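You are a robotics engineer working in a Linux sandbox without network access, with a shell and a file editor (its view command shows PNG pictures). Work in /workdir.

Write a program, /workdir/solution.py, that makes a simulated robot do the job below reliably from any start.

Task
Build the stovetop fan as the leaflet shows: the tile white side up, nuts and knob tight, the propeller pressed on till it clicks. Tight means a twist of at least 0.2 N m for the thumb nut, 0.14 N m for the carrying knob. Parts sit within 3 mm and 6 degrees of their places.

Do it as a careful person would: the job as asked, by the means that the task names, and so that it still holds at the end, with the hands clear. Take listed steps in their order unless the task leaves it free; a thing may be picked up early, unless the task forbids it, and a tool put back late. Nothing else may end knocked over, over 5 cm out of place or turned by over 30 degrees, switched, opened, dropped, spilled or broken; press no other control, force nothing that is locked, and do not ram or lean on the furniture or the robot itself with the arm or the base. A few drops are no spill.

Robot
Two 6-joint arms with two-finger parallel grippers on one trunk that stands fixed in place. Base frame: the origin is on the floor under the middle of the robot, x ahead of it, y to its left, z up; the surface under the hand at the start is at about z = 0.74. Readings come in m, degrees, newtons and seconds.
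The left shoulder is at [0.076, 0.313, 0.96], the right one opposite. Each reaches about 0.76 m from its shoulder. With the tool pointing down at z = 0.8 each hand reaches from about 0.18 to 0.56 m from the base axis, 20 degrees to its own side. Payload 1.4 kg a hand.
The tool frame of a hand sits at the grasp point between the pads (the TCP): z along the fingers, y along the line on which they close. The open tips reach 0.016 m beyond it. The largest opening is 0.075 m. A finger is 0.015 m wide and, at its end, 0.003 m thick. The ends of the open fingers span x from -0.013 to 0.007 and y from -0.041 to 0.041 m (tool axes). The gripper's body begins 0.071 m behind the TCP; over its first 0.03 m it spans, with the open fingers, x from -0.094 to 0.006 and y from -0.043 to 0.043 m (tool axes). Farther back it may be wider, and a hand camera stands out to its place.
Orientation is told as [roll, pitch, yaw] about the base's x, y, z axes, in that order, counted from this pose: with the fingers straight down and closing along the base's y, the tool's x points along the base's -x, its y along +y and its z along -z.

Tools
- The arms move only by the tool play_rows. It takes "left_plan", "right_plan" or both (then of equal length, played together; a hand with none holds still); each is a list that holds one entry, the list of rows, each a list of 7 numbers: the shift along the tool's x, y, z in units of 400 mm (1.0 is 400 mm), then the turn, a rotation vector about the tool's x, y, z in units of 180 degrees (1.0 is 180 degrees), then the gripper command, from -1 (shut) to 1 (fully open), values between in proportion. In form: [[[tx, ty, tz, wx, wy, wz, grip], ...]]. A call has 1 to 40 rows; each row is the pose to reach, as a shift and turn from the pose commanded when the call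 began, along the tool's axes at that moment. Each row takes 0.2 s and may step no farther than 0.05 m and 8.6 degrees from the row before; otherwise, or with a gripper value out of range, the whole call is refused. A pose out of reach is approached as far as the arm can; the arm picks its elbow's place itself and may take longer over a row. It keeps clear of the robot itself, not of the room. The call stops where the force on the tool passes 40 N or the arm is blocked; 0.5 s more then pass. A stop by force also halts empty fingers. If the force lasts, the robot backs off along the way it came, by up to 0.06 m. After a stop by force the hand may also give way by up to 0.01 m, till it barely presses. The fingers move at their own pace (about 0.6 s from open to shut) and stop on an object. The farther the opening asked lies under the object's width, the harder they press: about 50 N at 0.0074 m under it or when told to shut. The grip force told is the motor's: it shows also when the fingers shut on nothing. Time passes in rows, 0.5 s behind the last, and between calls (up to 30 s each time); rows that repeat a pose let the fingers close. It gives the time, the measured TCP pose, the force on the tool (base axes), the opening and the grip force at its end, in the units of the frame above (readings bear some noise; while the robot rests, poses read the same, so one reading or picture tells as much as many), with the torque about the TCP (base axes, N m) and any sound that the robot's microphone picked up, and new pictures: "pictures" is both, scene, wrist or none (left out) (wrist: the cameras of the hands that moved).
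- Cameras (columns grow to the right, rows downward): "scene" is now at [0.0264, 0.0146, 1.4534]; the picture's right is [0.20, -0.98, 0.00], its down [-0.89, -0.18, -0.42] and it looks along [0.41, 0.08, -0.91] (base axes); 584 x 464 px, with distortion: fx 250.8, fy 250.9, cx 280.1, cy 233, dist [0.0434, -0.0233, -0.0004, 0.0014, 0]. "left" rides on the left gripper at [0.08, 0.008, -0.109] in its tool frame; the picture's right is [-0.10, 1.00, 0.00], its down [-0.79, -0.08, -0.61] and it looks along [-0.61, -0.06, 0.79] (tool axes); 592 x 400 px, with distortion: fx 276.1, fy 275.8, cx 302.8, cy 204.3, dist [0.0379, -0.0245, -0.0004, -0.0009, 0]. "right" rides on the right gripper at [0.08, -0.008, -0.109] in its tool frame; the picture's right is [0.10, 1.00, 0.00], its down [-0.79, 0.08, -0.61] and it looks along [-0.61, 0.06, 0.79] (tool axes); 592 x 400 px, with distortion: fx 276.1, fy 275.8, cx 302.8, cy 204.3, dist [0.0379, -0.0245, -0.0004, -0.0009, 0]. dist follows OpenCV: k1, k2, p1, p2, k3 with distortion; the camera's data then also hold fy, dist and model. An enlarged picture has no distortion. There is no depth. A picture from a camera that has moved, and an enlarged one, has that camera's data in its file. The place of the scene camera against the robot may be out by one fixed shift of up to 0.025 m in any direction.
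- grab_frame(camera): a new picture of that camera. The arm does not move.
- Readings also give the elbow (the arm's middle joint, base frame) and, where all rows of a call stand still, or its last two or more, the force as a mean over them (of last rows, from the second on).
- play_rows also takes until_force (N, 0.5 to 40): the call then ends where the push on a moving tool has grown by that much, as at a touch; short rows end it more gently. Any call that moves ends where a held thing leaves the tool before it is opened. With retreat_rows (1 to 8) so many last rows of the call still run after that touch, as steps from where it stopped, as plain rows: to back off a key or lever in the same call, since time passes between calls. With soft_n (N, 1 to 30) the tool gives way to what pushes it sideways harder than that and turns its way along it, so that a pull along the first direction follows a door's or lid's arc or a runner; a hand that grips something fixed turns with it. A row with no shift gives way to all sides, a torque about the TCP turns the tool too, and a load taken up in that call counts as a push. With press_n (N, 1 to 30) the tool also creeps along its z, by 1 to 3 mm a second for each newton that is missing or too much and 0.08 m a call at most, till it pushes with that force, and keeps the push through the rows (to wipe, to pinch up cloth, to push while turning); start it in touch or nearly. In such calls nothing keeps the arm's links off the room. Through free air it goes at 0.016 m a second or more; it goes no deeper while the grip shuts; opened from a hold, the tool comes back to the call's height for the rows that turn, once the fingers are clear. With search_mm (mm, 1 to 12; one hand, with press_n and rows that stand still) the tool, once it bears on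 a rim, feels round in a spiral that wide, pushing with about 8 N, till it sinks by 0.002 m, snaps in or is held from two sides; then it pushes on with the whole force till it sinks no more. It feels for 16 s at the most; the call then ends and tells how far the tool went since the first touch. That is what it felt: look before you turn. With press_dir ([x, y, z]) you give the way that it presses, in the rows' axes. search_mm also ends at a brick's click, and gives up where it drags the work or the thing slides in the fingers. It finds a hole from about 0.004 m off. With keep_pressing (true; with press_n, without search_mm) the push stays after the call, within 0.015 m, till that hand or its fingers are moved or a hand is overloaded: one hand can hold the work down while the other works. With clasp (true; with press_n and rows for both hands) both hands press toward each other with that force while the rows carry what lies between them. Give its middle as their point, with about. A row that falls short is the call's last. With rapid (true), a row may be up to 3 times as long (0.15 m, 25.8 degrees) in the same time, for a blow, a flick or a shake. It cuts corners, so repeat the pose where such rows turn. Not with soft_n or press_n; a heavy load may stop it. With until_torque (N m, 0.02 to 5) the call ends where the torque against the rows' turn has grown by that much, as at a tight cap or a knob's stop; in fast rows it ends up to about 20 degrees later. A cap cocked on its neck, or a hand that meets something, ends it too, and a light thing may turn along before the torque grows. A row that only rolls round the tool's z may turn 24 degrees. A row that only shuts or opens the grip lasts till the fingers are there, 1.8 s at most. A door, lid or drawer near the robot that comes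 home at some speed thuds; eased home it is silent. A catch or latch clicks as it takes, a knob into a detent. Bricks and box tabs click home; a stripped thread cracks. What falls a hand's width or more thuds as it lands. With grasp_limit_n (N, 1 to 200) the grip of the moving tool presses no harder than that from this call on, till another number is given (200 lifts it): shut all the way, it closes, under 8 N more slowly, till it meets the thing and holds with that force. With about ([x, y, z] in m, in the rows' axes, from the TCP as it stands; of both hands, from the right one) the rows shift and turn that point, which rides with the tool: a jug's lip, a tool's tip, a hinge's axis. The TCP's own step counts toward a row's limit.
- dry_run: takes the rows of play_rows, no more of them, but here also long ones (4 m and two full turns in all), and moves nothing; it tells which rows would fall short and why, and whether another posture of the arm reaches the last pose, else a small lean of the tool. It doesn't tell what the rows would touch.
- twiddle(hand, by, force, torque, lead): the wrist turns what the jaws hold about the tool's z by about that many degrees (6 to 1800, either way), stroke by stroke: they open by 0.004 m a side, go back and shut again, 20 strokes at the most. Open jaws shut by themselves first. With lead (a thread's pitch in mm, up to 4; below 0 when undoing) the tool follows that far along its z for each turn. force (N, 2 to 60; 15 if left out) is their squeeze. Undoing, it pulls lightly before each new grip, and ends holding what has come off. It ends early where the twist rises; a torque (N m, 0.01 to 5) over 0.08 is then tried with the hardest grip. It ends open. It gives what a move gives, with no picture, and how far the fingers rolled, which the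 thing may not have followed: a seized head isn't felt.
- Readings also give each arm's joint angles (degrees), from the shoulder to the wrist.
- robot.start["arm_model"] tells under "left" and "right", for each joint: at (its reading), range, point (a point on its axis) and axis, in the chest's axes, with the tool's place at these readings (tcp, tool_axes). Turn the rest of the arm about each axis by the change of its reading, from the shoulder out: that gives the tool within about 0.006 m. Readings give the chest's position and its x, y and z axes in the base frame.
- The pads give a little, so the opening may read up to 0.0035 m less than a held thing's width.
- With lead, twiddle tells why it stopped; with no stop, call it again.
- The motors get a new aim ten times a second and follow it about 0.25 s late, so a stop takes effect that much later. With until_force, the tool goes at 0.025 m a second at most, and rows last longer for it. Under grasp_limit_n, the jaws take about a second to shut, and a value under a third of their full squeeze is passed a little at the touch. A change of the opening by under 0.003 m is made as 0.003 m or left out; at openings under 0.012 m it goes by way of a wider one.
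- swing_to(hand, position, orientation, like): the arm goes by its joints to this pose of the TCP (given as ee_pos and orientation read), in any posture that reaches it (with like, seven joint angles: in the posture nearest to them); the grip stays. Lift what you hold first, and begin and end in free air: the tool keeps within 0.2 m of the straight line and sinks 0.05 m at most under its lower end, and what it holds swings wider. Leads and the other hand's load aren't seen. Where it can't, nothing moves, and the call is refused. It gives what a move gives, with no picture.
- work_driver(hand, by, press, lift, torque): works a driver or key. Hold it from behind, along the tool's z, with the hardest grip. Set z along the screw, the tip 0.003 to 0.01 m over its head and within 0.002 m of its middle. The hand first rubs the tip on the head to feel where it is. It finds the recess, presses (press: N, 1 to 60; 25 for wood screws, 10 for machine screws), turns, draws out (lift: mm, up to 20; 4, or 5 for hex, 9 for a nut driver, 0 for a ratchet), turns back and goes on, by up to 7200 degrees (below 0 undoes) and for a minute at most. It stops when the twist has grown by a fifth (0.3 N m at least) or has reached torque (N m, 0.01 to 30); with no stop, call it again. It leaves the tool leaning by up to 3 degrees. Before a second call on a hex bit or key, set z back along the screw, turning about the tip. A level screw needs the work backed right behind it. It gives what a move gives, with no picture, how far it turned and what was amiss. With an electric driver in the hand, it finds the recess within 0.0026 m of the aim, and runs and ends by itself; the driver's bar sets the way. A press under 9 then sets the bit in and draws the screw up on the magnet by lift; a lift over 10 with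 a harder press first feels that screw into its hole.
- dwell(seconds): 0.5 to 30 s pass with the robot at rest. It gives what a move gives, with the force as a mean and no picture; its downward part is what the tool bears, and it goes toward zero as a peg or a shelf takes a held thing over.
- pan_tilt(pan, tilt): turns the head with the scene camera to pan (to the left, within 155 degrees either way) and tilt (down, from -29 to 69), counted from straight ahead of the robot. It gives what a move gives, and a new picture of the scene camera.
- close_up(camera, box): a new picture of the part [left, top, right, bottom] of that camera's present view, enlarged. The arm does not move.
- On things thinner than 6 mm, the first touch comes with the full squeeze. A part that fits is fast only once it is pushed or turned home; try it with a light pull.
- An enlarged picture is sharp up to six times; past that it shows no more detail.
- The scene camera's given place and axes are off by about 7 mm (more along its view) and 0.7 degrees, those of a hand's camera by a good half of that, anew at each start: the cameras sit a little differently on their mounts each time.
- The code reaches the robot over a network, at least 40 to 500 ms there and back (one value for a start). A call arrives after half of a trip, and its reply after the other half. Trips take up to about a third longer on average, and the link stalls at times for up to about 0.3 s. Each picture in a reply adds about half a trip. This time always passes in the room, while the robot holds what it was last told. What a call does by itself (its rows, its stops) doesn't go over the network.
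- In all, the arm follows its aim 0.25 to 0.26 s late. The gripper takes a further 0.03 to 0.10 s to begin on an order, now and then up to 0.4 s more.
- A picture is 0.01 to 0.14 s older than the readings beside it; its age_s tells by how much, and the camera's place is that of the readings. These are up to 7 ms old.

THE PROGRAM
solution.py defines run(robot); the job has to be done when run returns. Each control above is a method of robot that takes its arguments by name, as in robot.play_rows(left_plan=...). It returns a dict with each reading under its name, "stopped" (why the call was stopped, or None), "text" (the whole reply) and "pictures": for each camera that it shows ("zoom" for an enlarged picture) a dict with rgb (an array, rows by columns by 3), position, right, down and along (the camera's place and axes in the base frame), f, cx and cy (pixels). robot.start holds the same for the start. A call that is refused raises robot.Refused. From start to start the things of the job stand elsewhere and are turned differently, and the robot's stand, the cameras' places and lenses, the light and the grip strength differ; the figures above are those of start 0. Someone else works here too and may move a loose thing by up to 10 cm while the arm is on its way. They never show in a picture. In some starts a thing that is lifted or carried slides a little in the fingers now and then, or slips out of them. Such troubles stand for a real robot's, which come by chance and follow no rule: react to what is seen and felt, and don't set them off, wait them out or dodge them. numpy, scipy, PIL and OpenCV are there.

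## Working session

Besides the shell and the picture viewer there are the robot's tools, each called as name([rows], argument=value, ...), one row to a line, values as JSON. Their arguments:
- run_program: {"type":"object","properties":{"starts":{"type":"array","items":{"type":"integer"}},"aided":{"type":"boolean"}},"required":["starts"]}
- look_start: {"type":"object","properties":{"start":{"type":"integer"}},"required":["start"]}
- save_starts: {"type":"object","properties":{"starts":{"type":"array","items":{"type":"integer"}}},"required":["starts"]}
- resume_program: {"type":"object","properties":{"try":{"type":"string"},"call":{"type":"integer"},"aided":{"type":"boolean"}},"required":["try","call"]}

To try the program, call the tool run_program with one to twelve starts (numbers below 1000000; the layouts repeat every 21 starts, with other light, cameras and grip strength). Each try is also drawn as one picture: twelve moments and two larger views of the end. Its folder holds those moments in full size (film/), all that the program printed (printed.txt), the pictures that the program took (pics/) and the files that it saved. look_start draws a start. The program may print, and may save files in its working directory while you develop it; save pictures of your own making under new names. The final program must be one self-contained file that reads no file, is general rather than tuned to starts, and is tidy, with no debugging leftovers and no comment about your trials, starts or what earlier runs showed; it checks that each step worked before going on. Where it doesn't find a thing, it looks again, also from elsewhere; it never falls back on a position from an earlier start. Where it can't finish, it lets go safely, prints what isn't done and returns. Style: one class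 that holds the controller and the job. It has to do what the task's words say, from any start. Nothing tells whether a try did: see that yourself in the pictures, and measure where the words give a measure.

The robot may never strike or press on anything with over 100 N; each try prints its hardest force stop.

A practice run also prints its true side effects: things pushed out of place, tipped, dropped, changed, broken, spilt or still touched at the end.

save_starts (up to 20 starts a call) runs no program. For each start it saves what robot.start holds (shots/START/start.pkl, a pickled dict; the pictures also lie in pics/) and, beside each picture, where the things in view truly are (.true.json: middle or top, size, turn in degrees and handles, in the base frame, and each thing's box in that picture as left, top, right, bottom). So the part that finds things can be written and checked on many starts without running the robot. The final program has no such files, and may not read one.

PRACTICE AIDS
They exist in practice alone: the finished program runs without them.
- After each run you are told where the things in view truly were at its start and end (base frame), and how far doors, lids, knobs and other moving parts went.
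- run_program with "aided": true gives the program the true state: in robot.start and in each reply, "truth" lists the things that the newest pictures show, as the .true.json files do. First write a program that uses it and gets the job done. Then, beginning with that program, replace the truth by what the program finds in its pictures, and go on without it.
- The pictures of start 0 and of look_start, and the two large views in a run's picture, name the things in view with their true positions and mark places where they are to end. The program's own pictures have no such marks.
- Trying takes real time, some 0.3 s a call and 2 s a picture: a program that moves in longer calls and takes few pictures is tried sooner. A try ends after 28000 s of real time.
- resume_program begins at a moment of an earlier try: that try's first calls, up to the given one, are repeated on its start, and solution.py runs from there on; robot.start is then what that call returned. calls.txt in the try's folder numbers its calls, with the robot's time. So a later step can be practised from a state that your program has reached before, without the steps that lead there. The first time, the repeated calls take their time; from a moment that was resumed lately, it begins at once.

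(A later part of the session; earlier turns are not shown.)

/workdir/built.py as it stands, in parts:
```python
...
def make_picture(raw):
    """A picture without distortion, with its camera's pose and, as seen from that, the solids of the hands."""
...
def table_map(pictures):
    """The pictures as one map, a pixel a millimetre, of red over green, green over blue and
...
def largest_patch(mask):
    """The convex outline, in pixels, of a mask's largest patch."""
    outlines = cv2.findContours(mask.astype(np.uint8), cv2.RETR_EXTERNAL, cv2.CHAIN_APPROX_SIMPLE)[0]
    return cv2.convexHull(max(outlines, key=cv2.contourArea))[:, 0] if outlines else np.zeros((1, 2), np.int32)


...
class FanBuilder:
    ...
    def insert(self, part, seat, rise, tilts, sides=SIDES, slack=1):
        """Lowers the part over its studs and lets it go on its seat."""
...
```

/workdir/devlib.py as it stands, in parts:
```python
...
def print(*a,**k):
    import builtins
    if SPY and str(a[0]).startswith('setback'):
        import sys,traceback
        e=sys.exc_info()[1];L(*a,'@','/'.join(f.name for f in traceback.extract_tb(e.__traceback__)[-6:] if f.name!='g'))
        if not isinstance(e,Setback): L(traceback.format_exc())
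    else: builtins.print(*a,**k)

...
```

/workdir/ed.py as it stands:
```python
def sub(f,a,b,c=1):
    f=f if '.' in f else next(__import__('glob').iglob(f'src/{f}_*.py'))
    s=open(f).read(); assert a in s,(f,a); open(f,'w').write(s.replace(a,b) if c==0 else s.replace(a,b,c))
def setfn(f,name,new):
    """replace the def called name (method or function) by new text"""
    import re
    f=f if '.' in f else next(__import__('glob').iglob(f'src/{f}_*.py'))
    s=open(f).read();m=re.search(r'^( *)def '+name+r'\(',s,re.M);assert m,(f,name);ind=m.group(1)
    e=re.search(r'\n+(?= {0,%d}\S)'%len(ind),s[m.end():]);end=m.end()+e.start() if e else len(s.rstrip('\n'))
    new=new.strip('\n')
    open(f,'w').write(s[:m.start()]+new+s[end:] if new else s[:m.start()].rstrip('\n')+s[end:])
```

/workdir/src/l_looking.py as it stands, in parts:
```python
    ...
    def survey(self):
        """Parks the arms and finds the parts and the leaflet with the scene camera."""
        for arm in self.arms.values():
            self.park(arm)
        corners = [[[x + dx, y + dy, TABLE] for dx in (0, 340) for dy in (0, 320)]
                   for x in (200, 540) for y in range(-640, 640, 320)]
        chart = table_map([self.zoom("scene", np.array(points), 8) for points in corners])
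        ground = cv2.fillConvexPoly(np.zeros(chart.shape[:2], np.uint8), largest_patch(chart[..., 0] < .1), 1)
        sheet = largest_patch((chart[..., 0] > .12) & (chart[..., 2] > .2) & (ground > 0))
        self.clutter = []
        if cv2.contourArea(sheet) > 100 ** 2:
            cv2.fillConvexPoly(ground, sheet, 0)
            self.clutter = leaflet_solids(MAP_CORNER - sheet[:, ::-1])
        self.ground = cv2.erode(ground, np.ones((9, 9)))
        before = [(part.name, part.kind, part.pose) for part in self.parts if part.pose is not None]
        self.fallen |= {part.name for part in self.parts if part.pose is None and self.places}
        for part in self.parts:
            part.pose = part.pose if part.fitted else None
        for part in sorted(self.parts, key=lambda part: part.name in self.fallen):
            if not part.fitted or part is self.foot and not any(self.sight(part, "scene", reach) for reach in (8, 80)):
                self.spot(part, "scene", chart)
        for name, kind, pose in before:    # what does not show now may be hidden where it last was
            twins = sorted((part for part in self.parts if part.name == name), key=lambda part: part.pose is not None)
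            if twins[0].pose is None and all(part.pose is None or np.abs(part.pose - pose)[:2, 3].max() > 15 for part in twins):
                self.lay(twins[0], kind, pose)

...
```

```bash
cd /workdir; cat src/m_handling.py
```

```text
    # ------------------------------------------------------------ picking up and putting down

    def resting(self, part):
        """The pose of a loose part, level and, unless it lies on the fan, on the table."""
        x, y, _ = apply(inv(self.foot.pose), part.pose[:3, 3])
        on_fan = self.foot.fitted and part is not self.foot and abs(x) < 75 and -87 < y < 50
        return upright(part.pose, max(part.pose[2, 3], TABLE + 8) if on_fan else TABLE)

    def efforts(self, part, pose, ways, spare, opening, obstacles=None):
        """Yields those ways to grip the part that have room at this pose, and how awkward they are."""
        on_fan = [self.foot] if pose[2, 3] > TABLE + 4 else []
        obstacles, balls = obstacles or self.obstacles([part, *on_fan], 7), gripper_balls(opening)
        near = pack([planes @ inv(place) for shape, place in [(part.shape, pose), *[(fan.shape, fan.pose) for fan in on_fan]]
                     for planes in shape["solids"]])
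        for way in ways:
            arm, hold = self.arms[way.side], pose @ grasp(part.kind, way)
            q = self.joints(arm, hold)
            if joint_margin(q) <= spare:
                continue
            over = self.joints(arm, backed(hold) if on_fan else shift(z=15) @ backed(hold))
            margin = min(joint_margin(q), joint_margin(over) + 3)
            if margin > spare:
                placed, raised = (arm_balls(arm.side, angles + arm.offsets, np.r_[balls, SIGHT]) for angles in (q, over))
                if clearance(np.r_[placed, raised], obstacles) > 1.5 and clearance(placed[:-len(SIGHT)], near) > 1.5:
                    yield way, abs(way.tilt) + 2 * max(0, 20 - margin) + abs(q[5]) / 8 + abs(q[4] - 90) / 8

    def usable(self, part, pose, ways, spare=4, choice=25, opening=None, obstacles=None):
        """Those ways to grip the part that have room at this pose, the easiest first. The more
        setbacks a step has had, the more the order is left to chance."""
        rated = {way: effort + self.random.uniform(0, 5 * self.setbacks)
                 for way, effort in self.efforts(part, pose, ways, spare, opening or part.kind.opening, obstacles)}
        return [way for way in sorted(rated, key=rated.get) if rated[way] < min(rated.values()) + choice]

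    def grips(self, part, obstacles=None):
        """The few easiest ways in which each hand can grip the part where it stands."""
        return [way for side in SIDES
                for way in self.usable(part, self.resting(part), self.ways(part, TILTS, [side]), obstacles=obstacles)[:4]]

    def ways(self, part, tilts=TILTS, sides=SIDES):
        return [Way(side, azimuth, tilt) for side in sides for azimuth in part.kind.azimuths for tilt in tilts]

    def in_site(self, part, pose):
        """Whether the part would be in the way of the fan or of the hand in front of it, or be boxed in by the fan."""
        x, y, _ = apply(inv(SITE) @ pose, part.shape["point"][::8]).T
        if np.any((np.abs(x) < 100) & (y > -230) & (y < 95)):
            return True
        return np.hypot(x, y).min() < 200 and not any(self.efforts(
            part, pose, self.ways(part, (20, 35, 0)), 8, part.kind.opening, self.obstacles(self.parts, 7, FAN_ROOM)))

    def is_vacant(self, part, pose, keep_clear):
        """Whether the part can stand at this pose, clear of the other parts, of some points and of the building site."""
        points = apply(pose, part.shape["point"][::8])[:, :2]
        others = [apply(other.pose, other.shape["point"][::8]) for other in self.parts
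                  if other is not part and other.pose is not None and other.hand is None]
        return (all(cdist(points, other[:, :2]).min() > 35 for other in [*others, *keep_clear])
                and (part is self.foot or not self.in_site(part, pose)))

    def plan_hop(self, part, ways, wanted=None, keep_clear=()):
        """One of the ways to grip the part, and a place to put it from which it can be gripped as
        wanted, or at least more easily than now."""
        @functools.cache
        def worth(x, y, yaw):
            pose = standing(x, y, yaw)
            if not self.is_vacant(part, pose, keep_clear):
                return 0
            return 2 if wanted is None or any(self.efforts(part, pose, wanted, 14, part.kind.opening)) else 1

        spots = sorted(SPOTS, key=lambda spot: np.linalg.norm(spot - part.pose[:2, 3]))
        best = (-np.inf, None, None)
        for spot, way in itertools.product(spots, ways):
            outward = heading(spot - shoulder(way.side)[:2]) - way.azimuth
            for swing in (0, -20, 20, -40, 40, -60, 60, -70, 70, -85, 85):
                pose = standing(*spot, outward + swing)
                merit = worth(*spot, (outward + swing) * bool(part.kind.period))
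                score = self.random.random() * 30 - np.linalg.norm(spot - [400, 0]) / 5 + abs(swing) / 4
                if (merit == 2 or merit and score > best[0]) and self.usable(part, pose, [way], 8):
                    if merit == 2:
                        return way, pose
                    best = (score, way, pose)
        if best[1] is None:
            raise Setback(f"there is no place to put the {part.name}")
        return best[1:]

    def hop(self, part, wanted=None, keep_clear=()):
        """Moves a part on the table toward where it can be gripped as wanted."""
        ways = self.grips(part)
        if ways:
            way, pose = self.plan_hop(part, ways, wanted, keep_clear)
            self.pick(part, way)
            self.put(part, pose)
        elif keep_clear:
            raise Setback(f"no hand can take the {part.name}")
        else:
            self.make_reachable(part)

    def make_reachable(self, part):
        """For a part that no hand can grip: moves aside what is in the way, or draws the part nearer."""
        others = [other for other in self.parts if other is not part and not other.fitted and other.pose is not None]
        pose, choices = self.resting(part), []
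        courses = [(self.arms[way.side], [pose @ grasp(part.kind, way), shift(z=15) @ backed(pose @ grasp(part.kind, way))],
                    np.r_[gripper_balls(part.kind.opening), SIGHT])
                   for way in self.grips(part, self.obstacles([part, *others], 7))]
        for arm, tools, balls in courses or self.drags(part):
            swept = np.concatenate([arm_balls(arm.side, inverse(arm.side, tool), balls) for tool in tools])
            blockers = [other for other in others if clearance(swept, pack(moved(other.shape, other.pose)["solids"])) < 10]
            choices.append((sum(other.kind.size for other in blockers), blockers, swept, arm, tools))
        if not choices:
            raise Setback(f"no hand can reach the {part.name}")
        _, blockers, swept, arm, tools = min(choices, key=lambda choice: choice[0])
        if blockers:
            self.hop(blockers[0], None, [swept[swept[:, 2] - swept[:, 3] < TABLE + 110]])
        else:
            self.draw_nearer(part, arm, tools)

    def drags(self, part):
        """Yields the ways to draw the part nearer, with the shut fingers sloping over its far edge: the
        arm, the poses of its tool, and the balls of all that moves."""
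        pose, points = self.resting(part), part.shape["point"]
        crown = apply(pose, points[np.abs(points[:, 2] - part.kind.top) < 5])
        middle = apply(pose, [*part.kind.grip[:2], part.kind.top])
        for arm, swing, roll, tilt in itertools.product(self.arms.values(), (0, -20, 20), (90, -90), (52, 58)):
            frame = standing(*middle[:2], heading(middle - shoulder(arm.side)) + swing, middle[2])
            edge = max(apply(inv(frame), crown), key=lambda point: (abs(point[1]) < 8, point @ [1, 0, 1.4]))
            tool = frame @ shift(edge[0] + 8, 0, edge[2] - 1.5) @ pointing(0, tilt) @ turn(Z, roll) @ shift(z=-TIP[2])
            tools = [shift(*-frame[:3, 0] * distance) @ tool for distance in (0, 35, 70)]
            if all(joint_margin(self.joints(arm, tool)) > 2 for tool in tools):
                yield arm, tools, np.r_[gripper_balls(0), part_balls(part.shape, inv(tool) @ pose)]

    def draw_nearer(self, part, arm, tools):
        """Presses the shut fingers lightly on the far edge of the part and draws it along the table."""
        believed, way = part.pose[:3, 3], (tools[-1] - tools[0])[:3, 3]
        self.park(self.other(arm))
        self.grip(arm, 0)
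        for move, up, reach in ((self.travel, 40, 22), (self.slide, 12, 6)):
            move(arm, shift(*part.pose[:3, 3] - believed + up * Z) @ tools[0])
            self.approach(part, arm, reach)
        tool = shift(*part.pose[:3, 3] - believed) @ tools[0]
        self.slide(arm, tool, .2, False)
        self.bear(arm, -3.5 * Z, [0, 0, TIP[2]])
        self.slide(arm, tool, .2, False)
        self.slide(arm, shift(*way) @ tool, .15, False)
        self.ease(arm)
        self.slide(arm, shift(z=40) @ self.tool(arm))
        part.pose = shift(*way) @ part.pose
        self.approach(part, arm, 25)

    def tip_over(self, part):
        """Takes a fallen part with the tool sloping one way, and puts it down with the tool sloping the
        other way. Where the slopes fall short of a quarter turn, it comes down a little cocked."""
        way = self.fetch(part, tipping_ways(part.kind))
        change = turn(Z, way.azimuth + 180 * (way.tilt < 0)) @ part.kind.rest @ inv(part.kind.onto.rest)
        part.in_hand, part.hold = part.in_hand @ change, inv(change) @ part.hold
        self.lay(part, part.kind.onto, part.pose)
        part.way = Way(way.side, round(heading(part.hold[:3, 1]) - 90), steepest(part.kind, way.tilt - 90 * np.sign(way.tilt)))
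        place = self.plan_hop(part, [part.way], tipping_ways(part.kind) if part.kind.onto else None)[1]
        pose = place @ grasp(part.kind, part.way) @ part.in_hand
        self.put(part, shift(z=TABLE - apply(pose, part.shape["point"])[:, 2].min()) @ pose)

    def make_ready(self, part):
        """Finds a part that is lost, and sets it upright if it has fallen over."""
        if part.pose is None:
            self.search(part)
        if part.name in self.fallen and len(LYING[part.name]) > 1:
            self.examine(part)
        while part.kind.onto:
            self.tip_over(part)
        if part is self.block:
            self.find_front(part)

    def fetch(self, part, wanted):
        """Gets the part into a hand in one of the wanted ways, with regrips on the table as needed."""
        for _ in range(7):
            ways = self.usable(part, self.resting(part), wanted, 8)
            if ways:
                self.pick(part, ways[0])
                return ways[0]
            self.hop(part, wanted)
        raise Setback(f"the {part.name} does not come to lie as needed")

    def pick(self, part, way):
        arm, kind = self.arms[way.side], part.kind
        hold, self.handled = grasp(kind, way), part.name
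        self.park(self.other(arm))
        self.grip(arm, kind.opening)
        self.travel(arm, shift(z=15) @ backed(part.pose @ hold))
        self.approach(part, arm, 22)
        self.slide(arm, backed(upright(part.pose) @ hold))
        self.approach(part, arm, 6)
        self.slide(arm, upright(part.pose) @ hold, free=False)
        for attempt in range(8):
            if not self.sight(part, arm.side, 3):
                raise Setback(f"the {part.name} is not between the fingers")
            goal = upright(part.pose) @ hold
            miss = (apply(goal, kind.pad) - apply(self.tool(arm), kind.pad)) * [1, 1, 2]
            if np.linalg.norm(miss) < 1.8 + attempt / 5 + kind.size / 100:
                break
            self.nudge(arm, goal, kind.pad, np.diag([1, 1, 2, .7, .7, .7]), False)
        self.grip(arm, 0)
        part.in_hand, part.hold = centred(inv(self.tool(arm)) @ upright(part.pose), hold), hold
        part.hand, part.way, part.width, part.clarity, part.fitted, arm.load = arm, way, arm.width, .8, False, part
        arm.bare_sag, arm.moves = arm.sag, np.full(6, 0 if kind.size > 50 else 2)
        self.inspect(arm, doubt=4)
        self.slide(arm, shift(z=40) @ self.tool(arm) @ shift(z=-10))
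        self.inspect(arm, doubt=4)

    def inspect(self, arm, picture=None, strict=True, doubt=.5):
        """Checks that the hand holds its part, and finds how it sits between the fingers. It is taken
        to have slid by no more than the doubt, unless a pose farther off fits much better."""
        part = arm.load
        if arm.width < 3 or strict and not part.kind.width - 5 < arm.width < part.kind.widest + 2.5:
            raise Setback(f"the fingers do not hold the {part.name}")
        picture = picture or self.zoom(arm.side, apply(self.tool(arm) @ part.in_hand, part.shape["point"]), 6)
        pad = self.tool(arm) @ shift(*part.kind.pad)
        pose, expected = self.tool(arm) @ part.in_hand, self.tool(arm) @ centred(part.in_hand, part.hold)

        def known(slid):
            return [picture], leeway([slid, .4, slid, .7, min(4, 2 * slid), 1], inv(pose) @ pad), self.blockers([part])

        found, quality = fit_pose(part.shape, pose, *known(doubt), .55 + doubt / 8, expected)
        if quality < part.clarity - .1:
            guesses = [pad @ turn(Y, angle) @ inv(pad) @ pose for angle in range(-20, 21, 5)]
            other, merit = max(fit_pose(part.shape, pose, *known(4), 3, expected),
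                               search_pose(part.shape, guesses, *known(4)), key=lambda fit: fit[1])
            if merit > quality + .1:
                found, quality = other, merit
        if quality >= SEEN - .07:
            part.in_hand, part.clarity = inv(self.tool(arm)) @ found, quality
        elif strict:
            raise Setback(f"the {part.name} does not show between the fingers")

    def put(self, part, pose):
        """Stands the held part on the table."""
        arm = part.hand
        self.travel(arm, shift(z=30) @ pose @ inv(part.in_hand))
        self.inspect(arm, strict=False)
        self.slide(arm, shift(z=6) @ pose @ inv(part.in_hand))
        self.slide(arm, shift(z=-4) @ pose @ inv(part.in_hand), .1, False)
        self.release(arm, part.kind.opening)
        part.pose, part.fitted = upright(part.pose, TABLE), False
        self.withdraw(arm)
        self.approach(part, arm, 10)

    def release(self, arm, opening):
        part = arm.load
        part.pose, part.hand, part.fitted, arm.load = self.tool(arm) @ part.in_hand, None, True, None
        arm.sag = arm.bare_sag
        self.let_go(arm, opening)

    def withdraw(self, arm):
        self.slide(arm, backed(self.tool(arm)))

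    def set_up_foot(self):
        """Clears the building site and stands the foot on it."""
        for part in self.parts[1:] * 3:
            if part.pose is not None and self.in_site(part, self.resting(part)):
                self.hop(part)
        self.make_ready(self.foot)
        self.fetch(self.foot, self.usable(self.foot, SITE, self.ways(self.foot), 8, 100))
        self.put(self.foot, SITE)
        self.calibrate()
        self.foot.fitted = True
```

```bash
cd /workdir; sed -n 1,30p runs/073_start18/log.txt | cut -c1-200; sed -n 176,200p runs/073_start18/log.txt | cut -c1-200; cat devlib.py | head -150
```

```text
[0 0s] STEP 0 finding the parts cpu 1
[1 3s]     mv l  d [ 34.1 -35.5  32.6  -7.5  -0.4  33.2] err [-0.13 -0.62  0.02  0.1  -0.24 -0.23] mm [-0.4 -0.2  1.2] F [-0.4  1.4 -0.3] sag [-0.1 -0.3  0.   0.  -0.1 -0.1]
[3 4s]   fit fing q=0.88 at [198.7  295.85 954.58] yaw -179.9 tilt 169.6 d [ 0.21 -4.07 -3.76  0.22 -0.01 -0.17]
[4 8s]     mv r  d [-33.2 -48.9  49.9 -10.8   0.6 -32.5] err [ 0.08 -0.52 -0.07  0.39  0.1  -0.02] mm [-1.3 -0.1  1.4] F [ 0.  -0.5  0.7] sag [ 0.  -0.3 -0.   0.2  0.  -0. ]
[6 9s]   fit fing q=0.91 at [ 191.34 -302.91  951.7 ] yaw 180.0 tilt 170.0 d [ 7.01 -3.   -2.05 -0.05  0.05  0.1 ]
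[8 15s]     mv l  d [-59.7  19.3 -12.   -6.9   0.4   0.4] err [-0.11  0.85  0.31 -0.06  0.38 -0.11] mm [-2.1 -0.4 -4.3] F [ 1.   1.  -0.3] sag [-0.1  0.1  0.2  0.   0.1 -0.2]
[9 19s]     mv r  d [-60.1  19.1 -11.9  -7.2  -0.1   0. ] err [ 0.14  0.79  0.52 -0.02  0.27  0.44] mm [-1.2  2.3 -5. ] F [ 1.7 -1.4 -0.2] sag [0.1 0.1 0.2 0.2 0.  0.2]
[18 19s]   fit foot q=0.73 at [641.57  -6.69 726.57] yaw 7.1 tilt 0.3 d [ -12.37  -17.54  -13.43    0.24    0.35 -168.9 ]
[19 19s]   fit propeller q=0.74 at [ 544.84 -243.31  737.03] yaw 33.7 tilt 0.5 d [-17.16   0.13  -2.97   0.07   0.49 -14.31]
[20 19s]   fit block q=0.36 at [768.28 111.52 755.36] yaw 91.0 tilt 1.4 d [ -2.85   7.98  15.36  -1.07  -1.12 -84.97]
[21 19s]   fit block q=0.55 at [591.93 163.76 725.66] yaw 113.4 tilt 0.2 d [ -9.51 -39.05 -14.34   0.22   0.07 -62.59]
[22 19s]   fit block q=0.43 at [582.21 187.   725.45] yaw 113.5 tilt 0.1 d [-48.47  21.04 -14.55   0.1   -0.09 -62.52]
[23 19s]   fit block q=0.39 at [732.12  -5.86 718.2 ] yaw -172.6 tilt 1.1 d [ 17.26  31.26 -21.8    1.08   0.26  11.39]
[24 19s]   fit motor q=0.75 at [504.58 -22.32 721.92] yaw -52.0 tilt 0.1 d [-19.79 -21.26 -18.08  -0.13   0.05 128.  ]
[25 19s]   fit tile q=0.41 at [784.44  69.12 738.07] yaw 2.4 tilt 0.5 d [ -9.08  10.13  -1.93   0.48  -0.28 -45.61]
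[26 19s]   fit tile q=0.37 at [737.44 167.13 786.84] yaw 90.3 tilt 0.1 d [-60.43  46.01  46.84  -0.01  -0.15  42.3 ]
[27 19s]   fit tile q=0.79 at [460.24 242.16 722.91] yaw 40.7 tilt 0.3 d [  9.39  -3.21 -17.09  -0.25  -0.06  -7.34]
[28 19s]   fit thermometer q=0.31 at [796.41 176.72 720.01] yaw 5.0 tilt 0.2 d [-10.32  -3.27 -19.99  -0.14  -0.16   4.96]
[29 19s]   fit thermometer q=0.25 at [781.06  72.98 734.02] yaw 2.4 tilt 0.1 d [-12.75   8.34  -5.98   0.03  -0.05   2.43]
[30 19s]   fit thermometer q=0.28 at [776.99 107.71 739.63] yaw -0.3 tilt 0.3 d [-19.8    9.26  -0.37   0.24  -0.24  -0.34]
[31 19s]   fit thermometer q=0.30 at [787.74 174.74 728.18] yaw -1.9 tilt 0.2 d [ 13.82   3.7  -11.82  -0.07  -0.14  -1.94]
[32 19s]   fit knob q=0.78 at [367.25 314.67 719.75] yaw 0.1 tilt 0.2 d [  7.15   6.47 -20.25   0.07  -0.14   0.14]
[33 19s]   fit spacer q=0.89 at [720.61 179.25 725.47] yaw -4.5 tilt 0.1 d [ 11.85   3.51 -14.53  -0.05  -0.05  -4.48]
[34 19s]   fit spacer q=0.88 at [713.07 273.37 716.66] yaw -0.7 tilt 0.1 d [ 19.37   8.26 -23.34  -0.07  -0.06  -0.68]
[35 19s]   fit nut q=0.75 at [507.08  34.19 749.81] yaw 9.9 tilt 0.1 d [-7.27 -0.76  9.81 -0.09  0.05  9.87]
[36 19s]   fit nut q=0.73 at [387.31 -10.74 754.5 ] yaw 10.2 tilt 0.3 d [-8.2   0.24 14.5   0.22  0.23 10.18]
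[37 19s]   fit foot q=0.73 at [641.48  -6.71 726.66] yaw 7.1 tilt 0.3 d [-0.08 -0.01  0.09  0.03  0.04 -0.04]
[38 50s]     mv l  d [ 87.6  62.5 -66.4  -7.1  -0.6  -0.7] err [ 0.3  -0.15 -0.42 -0.12 -0.41  0.26] mm [ 0.4 -4.9  3.6] F [ 3.  -1.9  1. ] sag [-0.1  0.1  0.2  0.   0.1 -0.2]
[40 50s]   fit foot q=0.66 at [636.05 -23.91 753.67] yaw 7.9 tilt 3.3 d [ -9.26 -16.72  13.67  -1.54  -2.91   0.78]
[40 50s]   fit foot q=0.66 at [636.05 -23.91 753.67] yaw 7.9 tilt 3.3 d [-0. -0.  0. -0. -0.  0.]
[170 320s] EXAMINE thermometer
[171 328s]     mv r  d [ 89.4  83.2 -82.8 -29.5  -1.7  -1.4] err [ 0.07  0.24 -0.02  0.18 -0.37 -0.32] mm [-1.9  0.8 -2.8] F [ 1.   0.2 -0.2] sag [-0.1 -0.2  0.1 -0.  -0.1 -0.2]
[172 328s]   fit thermometer q=0.16 at [785.12 150.39 741.28] yaw 0.8 tilt 0.1 d [-63.29 -28.39   1.28  -0.07   0.04   0.81]
[172 328s]   fit thermometer- q=0.34 at [819.13 181.78 744.3 ] yaw -172.7 tilt 0.1 d [-10.41 -31.35   4.3   -0.01   0.08   7.27]
[172 328s]   fit thermometer-- q=0.22 at [810.1  148.38 741.14] yaw 0.5 tilt 0.3 d [-56.93 -43.19   1.14   0.3   -0.14   0.51]
[172 328s] setback: the thermometer is not where it seemed to be @ attempt/<lambda>/fit/make_ready/examine
[176 335s]     mv r  d [-0.1 -7.6  6.8  0.7 -0.  -0. ] err [ 0.06  1.52 -0.93  0.61 -0.06 -0.  ] mm [ -2.1  -0.1 -11.2] F [ 6.4  2.4 -0.1] sag [-0.1 -0.2  0.1 -0.  -0.1 -0.2]
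[177 342s]     mv r  d [-89.5 -76.6  77.1  27.9   1.5   1.7] err [ 0.1  -0.21 -0.22  0.03  0.65  1.07] mm [-0.1 -1.2  1.6] F [-0.3  0.3  0.3] sag [-0.  -0.4  0.  -0.   0.2  0.3]
[186 342s]   fit propeller q=0.72 at [ 532.   -239.64  749.08] yaw 34.7 tilt 0.4 d [-20.38   9.14   9.08  -0.06   0.39 -13.28]
[187 342s]   fit block q=0.55 at [571.38 168.76 738.9 ] yaw 114.4 tilt 0.2 d [ -0.02 -36.75  -1.1    0.16   0.08 -61.56]
[188 342s]   fit block q=0.42 at [560.7  191.62 738.97] yaw 114.6 tilt 0.2 d [-38.09  23.84  -1.03   0.06  -0.15 -61.41]
[189 342s]   fit block q=0.30 at [578.11 180.   741.41] yaw -65.3 tilt 1.0 d [ 42.41  35.31   1.41  -1.22   0.28 118.69]
[190 342s]   fit block q=0.15 at [394.53 204.96 736.11] yaw 38.9 tilt 1.1 d [  32.21   29.91   -3.89    0.17    1.42 -137.14]
[191 342s]   fit motor q=0.74 at [498.46 -38.41 737.43] yaw -39.6 tilt 0.1 d [ -7.9  -24.99  -2.57  -0.05   0.16 140.43]
[192 342s]   fit tile q=0.78 at [437.   243.83 737.98] yaw 41.8 tilt 0.2 d [ 0.66  0.   -2.02 -0.2   0.   -6.25]
[193 342s]   fit knob q=0.78 at [341.57 313.21 738.13] yaw -2.3 tilt 0.2 d [-0.61 -0.9  -1.87  0.19 -0.15 -2.29]
[194 342s]   fit spacer q=0.89 at [699.39 186.24 739.2 ] yaw 7.1 tilt 0.1 d [-0.37 -0.55 -0.8  -0.04 -0.06  7.14]
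[195 342s]   fit spacer q=0.88 at [682.01 276.72 739.63] yaw 1.7 tilt 0.1 d [-0.68 -0.44 -0.37 -0.02 -0.08  1.72]
[196 342s]   fit nut q=0.72 at [ 418.34 -119.02  740.08] yaw 8.4 tilt 0.4 d [-0.13  0.82  0.08  0.36 -0.06  8.44]
[197 342s]   fit nut q=0.73 at [503.61  38.78 740.  ] yaw -7.9 tilt 0.2 d [-0.74 -0.16 -0.   -0.18  0.07 -7.93]
[198 342s]   fit foot q=0.79 at [343.61  22.02 739.8 ] yaw -45.4 tilt 0.7 d [ 0.3   1.28 -0.2  -0.64  0.15 -0.04]
[199 342s]   fit thermometer q=0.67 at [578.92 329.14 742.12] yaw 0.4 tilt 0.1 d [-4.02 -3.    2.12 -0.05  0.13  0.37]
[199 342s]   fit thermometer- q=0.53 at [571.31 324.87 741.45] yaw -153.1 tilt 0.7 d [ 4.99  2.3   1.45  0.06 -0.67 26.89]
[199 342s]   fit thermometer-- q=0.66 at [578.34 328.78 741.64] yaw 3.7 tilt 0.2 d [-8.29 -5.61  1.64 -0.11  0.17  3.73]
[199 342s] EXAMINE thermometer
import pickle,os
np.set_printoptions(precision=2,suppress=True,linewidth=200)
def truth_pose(t):
    n=t['name'].split()[-1]; c=np.array(t['centre'])*1000
    return standing(c[0],c[1],t['yaw'])@shift(*{'foot':(0,18.5,0),'block':(0,3.5,0),'motor':(0,21.5,0)}.get(n,(0,0,0)))
def small(p): return {k:(np.clip(np.rint(v),0,255).astype(np.uint8) if k=='image' else v) for k,v in p.items() if isinstance(k,str)}
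def draw(pic,shape,pose,blockers=(),g=.7,a=None):
    if a is None: a=cv2.LUT(cv2.cvtColor(cv2.convertScaleAbs(pic['image']),cv2.COLOR_RGB2BGR),(255*(np.arange(256)/255.)**g).astype(np.uint8))
    e=visible_edges(shape,pose,pic,blockers)
    if len(e['index']):
      e['spread']=np.hypot(.6,.15*e['scale']);e['offset'],e['merit']=edge_candidates(pic,e,4);gap,tr=match_edges(e,e['pixel'],e['spread'])
      for u,t in zip(e['pixel'],tr): cv2.circle(a,tuple(np.rint(u*16).astype(int)),12,(0,255,0) if t>.4 else (0,0,255),-1,cv2.LINE_AA,4)
    return a
class Spy:
    """wraps the robot: counts calls, logs"""
    def __init__(s,robot,n=0): s._r=robot;s.n=n;s.start=robot.start;s.Refused=robot.Refused;s.t=0;s.truth=None;s.log=open('log.txt','w',buffering=1)
    def __getattr__(s,name):
        f=getattr(s._r,name)
        def g(**k):
            s.n+=1;r=f(**k);s.t=r.get('time',s.t);s.last=r
            if r.get('truth'): s.truth=r['truth']
            odd=[x for x in r if not x.startswith(('taken','left_','right_','chest','head','time','stopped','text','pictures','truth')) and 'times; it has' not in x and 'joints allow' not in x and x!='stops so far']
            if odd: L('ODD',name,{x:r[x] for x in odd})
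            if r.get('stopped') or name in('twiddle',) or 'press_n' in k: L(name,{a:b for a,b in k.items() if 'plan' not in a},'->',' | '.join(l for l in r['text'].split('\n') if not l.startswith(('left_','right_','chest','head','time','left joints','right joints')))[:600])
            return r
        return g
SPY=None
def L(*a):
    print(f'[{SPY.n} {SPY.t:.0f}s]',*a,file=SPY.log)
_search,_fit=search_pose,fit_pose
def named(shape): return next((n+'-'*i for n in LYING for i,k in enumerate(LYING[n]) if k.shape is shape),'fan' if len(shape['point'])>300 else 'fing')
DEPTH=[0];FITS=[]
def record(shape,pictures,blockers,pose,q,guess):
    d=to_twist(inv(guess)@pose);L(f'  fit {named(shape)} q={q:.2f} at',pose[:3,3],f'yaw {heading(pose[:3,0]):.1f} tilt {angle_between(pose[:3,2],Z):.1f} d',d)
    os.makedirs('fits',exist_ok=True)
    for i,p in enumerate(pictures): cv2.imwrite(f'fits/{SPY.n:04d}_{named(shape)}{i}.jpg',draw(p,shape,pose,blockers),[1,88])
    if q<.5 and len(FITS)<150: FITS.append(dict(n=SPY.n,name=named(shape),shape=shape,pose=pose,q=q,blockers=blockers,guess=guess,pics=[dict(small(p),image=cv2.imencode('.jpg',small(p)['image'],[1,97])[1]) for p in pictures]))
def search_pose(shape,guesses,pictures,stiffness,blockers=(),*a,**k):
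    DEPTH[0]+=1;pose,q=_search(shape,guesses,pictures,stiffness,blockers,*a,**k);DEPTH[0]-=1
    record(shape,pictures,blockers,pose,q,guesses[len(guesses)//2]);return pose,q
def fit_pose(shape,pose0,pictures,stiffness,blockers=(),*a,**k):
    pose,q=_fit(shape,pose0,pictures,stiffness,blockers,*a,**k)
    if not DEPTH[0]: record(shape,pictures,blockers,pose,q,pose0)
    return pose,q
_follow=FanBuilder.follow;MV=[]
def follow(s,arm,path,*a,**k):
    q0=arm.q;s0=arm.sag;r=_follow(s,arm,path,*a,**k);e=arm.q-path[-1];MV.append((SPY.n,arm.side,q0,[q0,*path][-2],path[-1],arm.q,s0,arm.strain,arm.load.name if arm.load else '',a,k))
    L(f'    mv {arm.side[0]} {arm.load.name if arm.load else ""} d',np.round(path[-1]-q0,1),'err',e,'mm',np.round((forward(arm.side,arm.q)-forward(arm.side,path[-1]))[:3,3],1),'F',arm.force,'sag',np.round(arm.sag,1));return r
FanBuilder.follow=follow
_watch=FanBuilder.watch
def watch(s,arm,seat,*a,**k):
    r=_watch(s,arm,seat,*a,**k);L('WATCH',arm.load.name,r[:3,3],'tilt',np.round(np.degrees(r[:2,2]),1),f'yaw {heading(r[:3,0]):.1f} q {arm.load.clarity:.2f} fan',np.round(s.foot.pose[:3,3],1),np.round(np.degrees(s.foot.pose[2,:2]),1));return r
FanBuilder.watch=watch
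def part(b,name): return next(p for p in b.parts if p.name==name)
def begin(robot,ck=None):
    global SPY
    SPY=Spy(robot)
    if ck is None: return FanBuilder(SPY)
    b=FanBuilder.__new__(FanBuilder);d=pickle.load(open('/workdir/runs/'+ck,'rb'));SPY.n=d.pop('_n');b.__dict__.update(d);b.robot=SPY
    for p in b.parts:
        p.kind=LYING[p.name][getattr(p,"lie",0)]
        if hasattr(p,'way'): p.way=Way(*p.way)
        if p is not b.foot or len(b.parts)==11: p.shape=p.kind.shape
    if not hasattr(b,'seats'): b.seats={'block':shift(-.8,0,84),'motor':shift(-.4,-25.5,123.6)}
    if not hasattr(b,'block'): b.block=SimpleNamespace(name='block',kind=KINDS['block'],shape=KINDS['block'].shape,pose=None,hand=None,fitted=True)
    b.setbacks=0;b.handled=None
    if not hasattr(b,'screwed'): b.screwed=[]
    for p,_,_ in b.screwed: p.kind=KINDS[p.name];p.way=None
    if not hasattr(b,"fallen"): b.fallen=set()
    if not hasattr(b,'viewers'): b.viewers=[];b.head=SimpleNamespace(side='scene')
    b.block.kind=KINDS['block']
    if hasattr(b.block,'way'): b.block.way=Way(*b.block.way)
    for a in b.arms.values():
        if not hasattr(a,'adrift'): a.adrift=False
        if not hasattr(a,'looks'): a.looks=1
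        if not hasattr(a,'strain'): a.strain=np.zeros(6)
    return b
def save(b,name):
    d={k:v for k,v in b.__dict__.items() if k!='robot'};d['_n']=SPY.n;d['cameras']={n:{k:v for k,v in c.items() if k in('pose','f','centre','size','hands')} for n,c in b.cameras.items()}
    for p in b.parts: p.lie=next((i for i,k in enumerate(LYING[p.name]) if k is p.kind),0)
    W=[(p,p.way) for p in b.parts+[b.block]+[s[0] for s in b.screwed] if getattr(p,'way',None)]
    for p,w in W: p.way=tuple(w)
    pickle.dump(d,open(f'{name}.pkl','wb'))
    for p,w in W: p.way=w
    L('checkpoint',name)
def guarded(f):
    def run(robot):
        import traceback
        try: f(robot)
        except Exception as e: L(traceback.format_exc());print('EXC',repr(e)[:200])
        pickle.dump(FITS,open('fits.pkl','wb'));pickle.dump(KD,open('kd.pkl','wb'));pickle.dump(MV,open('mv.pkl','wb'))
    return run
def stereo(b,arms,t,guess,tag=''):
    pics=[];keep=b.foot.pose
    for a in arms:
        b.foot.pose=keep
        p=b.look_at_fan(a,guess[:3,3],15 if not hasattr(a,'seen') else 4);a.seen=1
        pics.append(dict(p,pose=keep@inv(b.foot.pose)@p['pose']))
    b.foot.pose=keep
    P,q=fit_pose(t.shape,keep@guess,pics,leeway([5,5,5,5,5,5]),b.blockers([t]),3)
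    R=inv(keep)@P;L('STEREO',tag,R[:3,3],'tilt',np.round(np.degrees(R[:2,2]),1),f'yaw {heading(R[:3,0]):.1f} q {q:.2f}');return R
def snap(b,o,pt,r=22):
    pic=b.zoom(o.side,apply(b.foot.pose,[pt]),r);cv2.imwrite(f'side{SPY.n:04d}.png',(255*(pic['image'][::-1,::-1,::-1].clip(0,255)/255)**.7).astype(np.uint8))
_send=FanBuilder.send;KD=[]
def send(s,arm,aims,*a,**k):
    r=_send(s,arm,aims,*a,**k);KD.append((SPY.n,arm.side,arm.aim,arm.q,arm.force,arm.torque,arm.load.name if arm.load else '',SPY.last.get(arm.side+'_grasp_force'),arm.width));return r
FanBuilder.send=send
_measure=FanBuilder.measure
def measure(s,arm,p,seat):
    r=_measure(s,arm,p,seat);L('MEASURE',p.name,None if r is None else to_twist(r));return r
FanBuilder.measure=measure
_pick=FanBuilder.pick
def pick(s,p,way):
    L('PICK',p.name,tuple(way),p.pose[:2,3]);return _pick(s,p,way)
FanBuilder.pick=pick
def trace(name):
    f=getattr(FanBuilder,name)
    def g(s,*a,**k):
        L(name.upper(),*[x.name for x in a if hasattr(x,'kind')]);return f(s,*a,**k)
    setattr(FanBuilder,name,g)
for n in('tip_over','examine','make_reachable','draw_nearer','search','review','brace','anchor','retighten'): trace(n)
_squeeze=FanBuilder.squeeze
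def squeeze(s,st,force):
    r=_squeeze(s,st,force);L('SQUEEZE',force,r.get('heard'),s.front.force,s.rear.force,np.round(apply(inv(s.tool(s.rear)),s.tool(s.front)[:3,3]),1));return r
FanBuilder.squeeze=squeeze
def print(*a,**k):
    import builtins
    if SPY and str(a[0]).startswith('setback'):
        import sys,traceback
        e=sys.exc_info()[1];L(*a,'@','/'.join(f.name for f in traceback.extract_tb(e.__traceback__)[-6:] if f.name!='g'))
        if not isinstance(e,Setback): L(traceback.format_exc())
    else: builtins.print(*a,**k)

_twist=FanBuilder.twist;TW=[]
def twist(s,arm):
    r=_twist(s,arm);TW.append(r);return r
FanBuilder.twist=twist
def logged(name):
    f=getattr(FanBuilder,name)
    def g(s,arm,p,sw,*a):
        TW.clear();r=f(s,arm,p,sw,*a);L(name.upper(),arm.side,len(sw),a,round(p.twist,2),'T',np.array(TW),'fan',s.foot.pose[:2,3],f'{heading(s.foot.pose[:3,0]):.1f} hand',to_twist(inv(s.foot.pose@sw[-1])@s.tool(arm))[[0,1,2,5]]);return r
    setattr(FanBuilder,name,g)
logged('run_down');logged('tighten')

def tru(b,tag=''):
    if not b.robot.start.get('truth'): return
    b.call('grab_frame',camera='scene')
    foot=next((t for t in SPY.truth if t['name'].endswith('foot')),None)
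    if foot is None: return
    F=truth_pose(foot);o=[]
```

View /workdir/runs/073_start18/pics/008_scene.png

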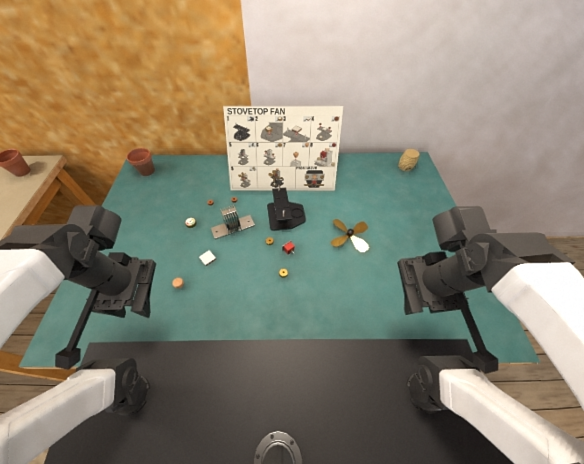

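```bash
cd /workdir; grep -n "leaflet_solids" -A14 src/f_gripper.py | head -60; grep -n "IN_REACH" src/*.py; cat runs/073_start18/pics/012_zoom.json | head -40; cat > tmp/chart.py <<'E'
import sys,json,glob
sys.path.insert(0,'/workdir')
from built import *
from PIL import Image
def load(p):
    d=json.load(open(p+'.json'));d['rgb']=np.array(Image.open(p+'.png').convert('RGB'));return make_picture(d)
def charts(run):
    fs=sorted(glob.glob(f'/workdir/runs/{run}/pics/*_zoom.json'))
    P=[load(f[:-5]) for f in fs[2:10]]
    return table_map(P)
if __name__=='__main__':
    outs=[]
    for run in sys.argv[1:]:
        chart=charts(run)
        ground = cv2.fillConvexPoly(np.zeros(chart.shape[:2], np.uint8), largest_patch(chart[..., 0] < .1), 1)
        m=(chart[..., 0] > .12) & (chart[..., 2] > .2) & (ground > 0)
        sheet = largest_patch(m)
        im=np.clip(np.dstack([chart[...,2]*80+100]*3),0,255).astype(np.uint8)
        im[m]=(0,255,255);cv2.polylines(im,[sheet],True,(0,0,255),3);im[ground==0]//=2
        outs.append(cv2.resize(im,None,fx=.5,fy=.5))
    cv2.imwrite('/workdir/tmp/chart.png',np.vstack([np.hstack(outs[i:i+2]) for i in range(0,len(outs),2)]))
E
./mk.sh devlib.py dev_a.py; python3 tmp/chart.py 073_start18 073_start34 073_start27 073_start20
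```

```text
89:def leaflet_solids(outline):
90-    """The room that the leaflet takes, from its outline on the map: it leans back from its near edge."""
91-    corners = [(x + back, y, TABLE + up) for x, y in outline for back, up in ((0, 0), (50, 350))]
92-    return hull(corners)["solids"]
93-
94-
95-def steepest(kind, most):
96-    """The tilt, up to the most, at which the gripper's camera or body is about to meet the table."""
97-    balls = gripper_balls(kind.opening)
98-    for tilt in np.linspace(most, most / 2, 16):
99-        if np.min(apply(grasp(kind, Way(None, 0, tilt)), balls[:, :3])[:, 2] - balls[:, 3]) > 1.9:
100-            break
101-    return tilt
102-
103-
src/k_motion.py:6:IN_REACH = np.hypot(MAP_POINTS[..., 0] - 60, np.abs(MAP_POINTS[..., 1]) - 300) < 800
src/l_looking.py:119:        allowed = (self.ground > cv2.dilate(taken, np.ones((7, 7)))) & IN_REACH
{"position": [0.045, -0.0002, 1.4683], "right": [-0.0017, -1.0, 0.0], "down": [-0.8199, 0.0014, -0.5725], "along": [0.5725, -0.001, -0.8199], "f": 996.4, "cx": -338.1, "cy": 19.6, "age_s": 0.02}
```

View /workdir/tmp/chart.png

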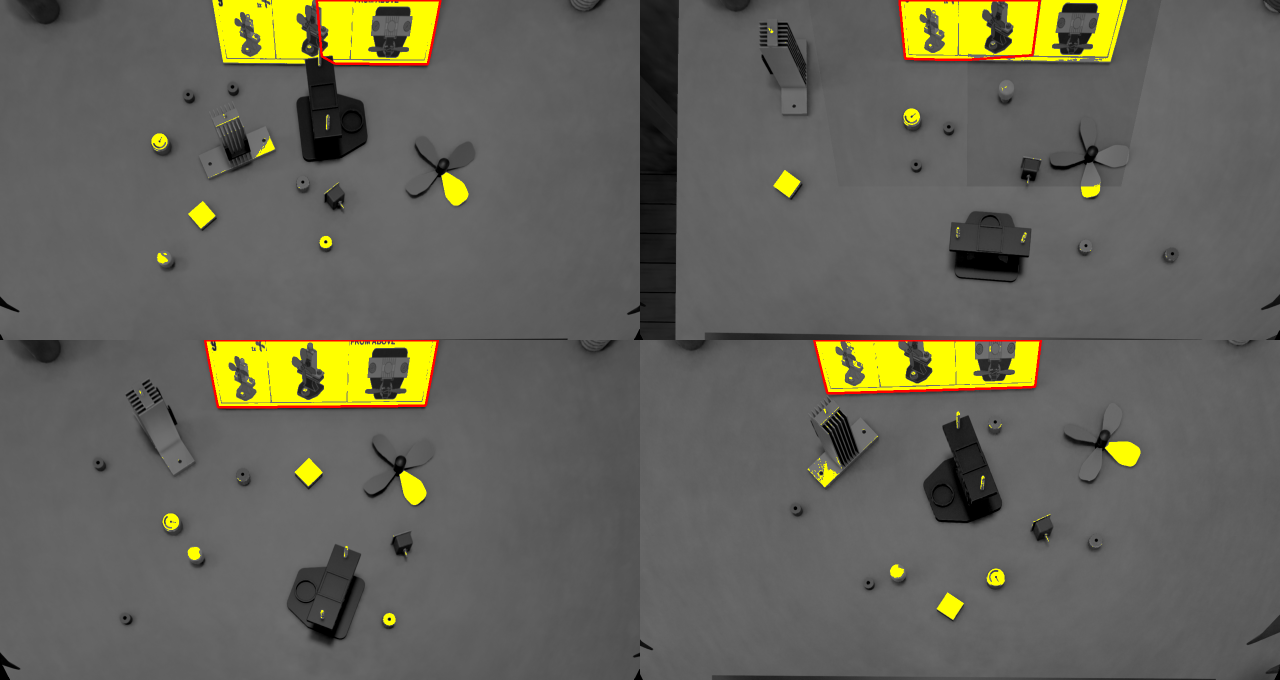

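```bash
cd /workdir; python3 - <<'E'
from ed import *
sub('l','''        sheet = largest_patch((chart[..., 0] > .12) & (chart[..., 2] > .2) & (ground > 0))
''','''        paper = ground * ((chart[..., 0] > .12) & (chart[..., 2] > .2))
        paper[:20] = cv2.morphologyEx(paper[:20], cv2.MORPH_CLOSE, np.ones((1, 91)))    # joins the leaflet's panels
        sheet = largest_patch(paper)
''')
E
cat > tmp/chart2.py <<'E'
import sys,os,re
sys.path.insert(0,'/workdir/tmp')
from chart import *
runs=[os.path.basename(r) for r in sorted(glob.glob('/workdir/runs/07[0-3]_start*')) if os.path.exists(r+'/pics/019_zoom.json') and os.path.exists(r+'/pics/008_scene.json')]
print(len(runs))
outs=[]
for run in runs[-36:]:
    chart=charts(run)
    ground = cv2.fillConvexPoly(np.zeros(chart.shape[:2], np.uint8), largest_patch(chart[..., 0] < .1), 1)
    paper = ground * ((chart[..., 0] > .12) & (chart[..., 2] > .2))
    paper[:20] = cv2.morphologyEx(paper[:20], cv2.MORPH_CLOSE, np.ones((1, 91)))
    sheet = largest_patch(paper)
    im=np.clip(np.dstack([chart[...,2]*80+100]*3),0,255).astype(np.uint8)
    im[paper>0]=(0,255,255);cv2.polylines(im,[sheet],True,(0,0,255),5);im[ground==0]//=2
    im=cv2.resize(im[:340],None,fx=.27,fy=.27,interpolation=cv2.INTER_AREA);cv2.putText(im,run,(2,88),0,.4,(255,255,255));outs.append(im)
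while len(outs)%4: outs.append(0*outs[0])
cv2.imwrite('/workdir/tmp/chart.png',np.vstack([np.hstack(outs[i:i+4]) for i in range(0,len(outs),4)]))
E
python3 tmp/chart2.py
```

```text
39
```

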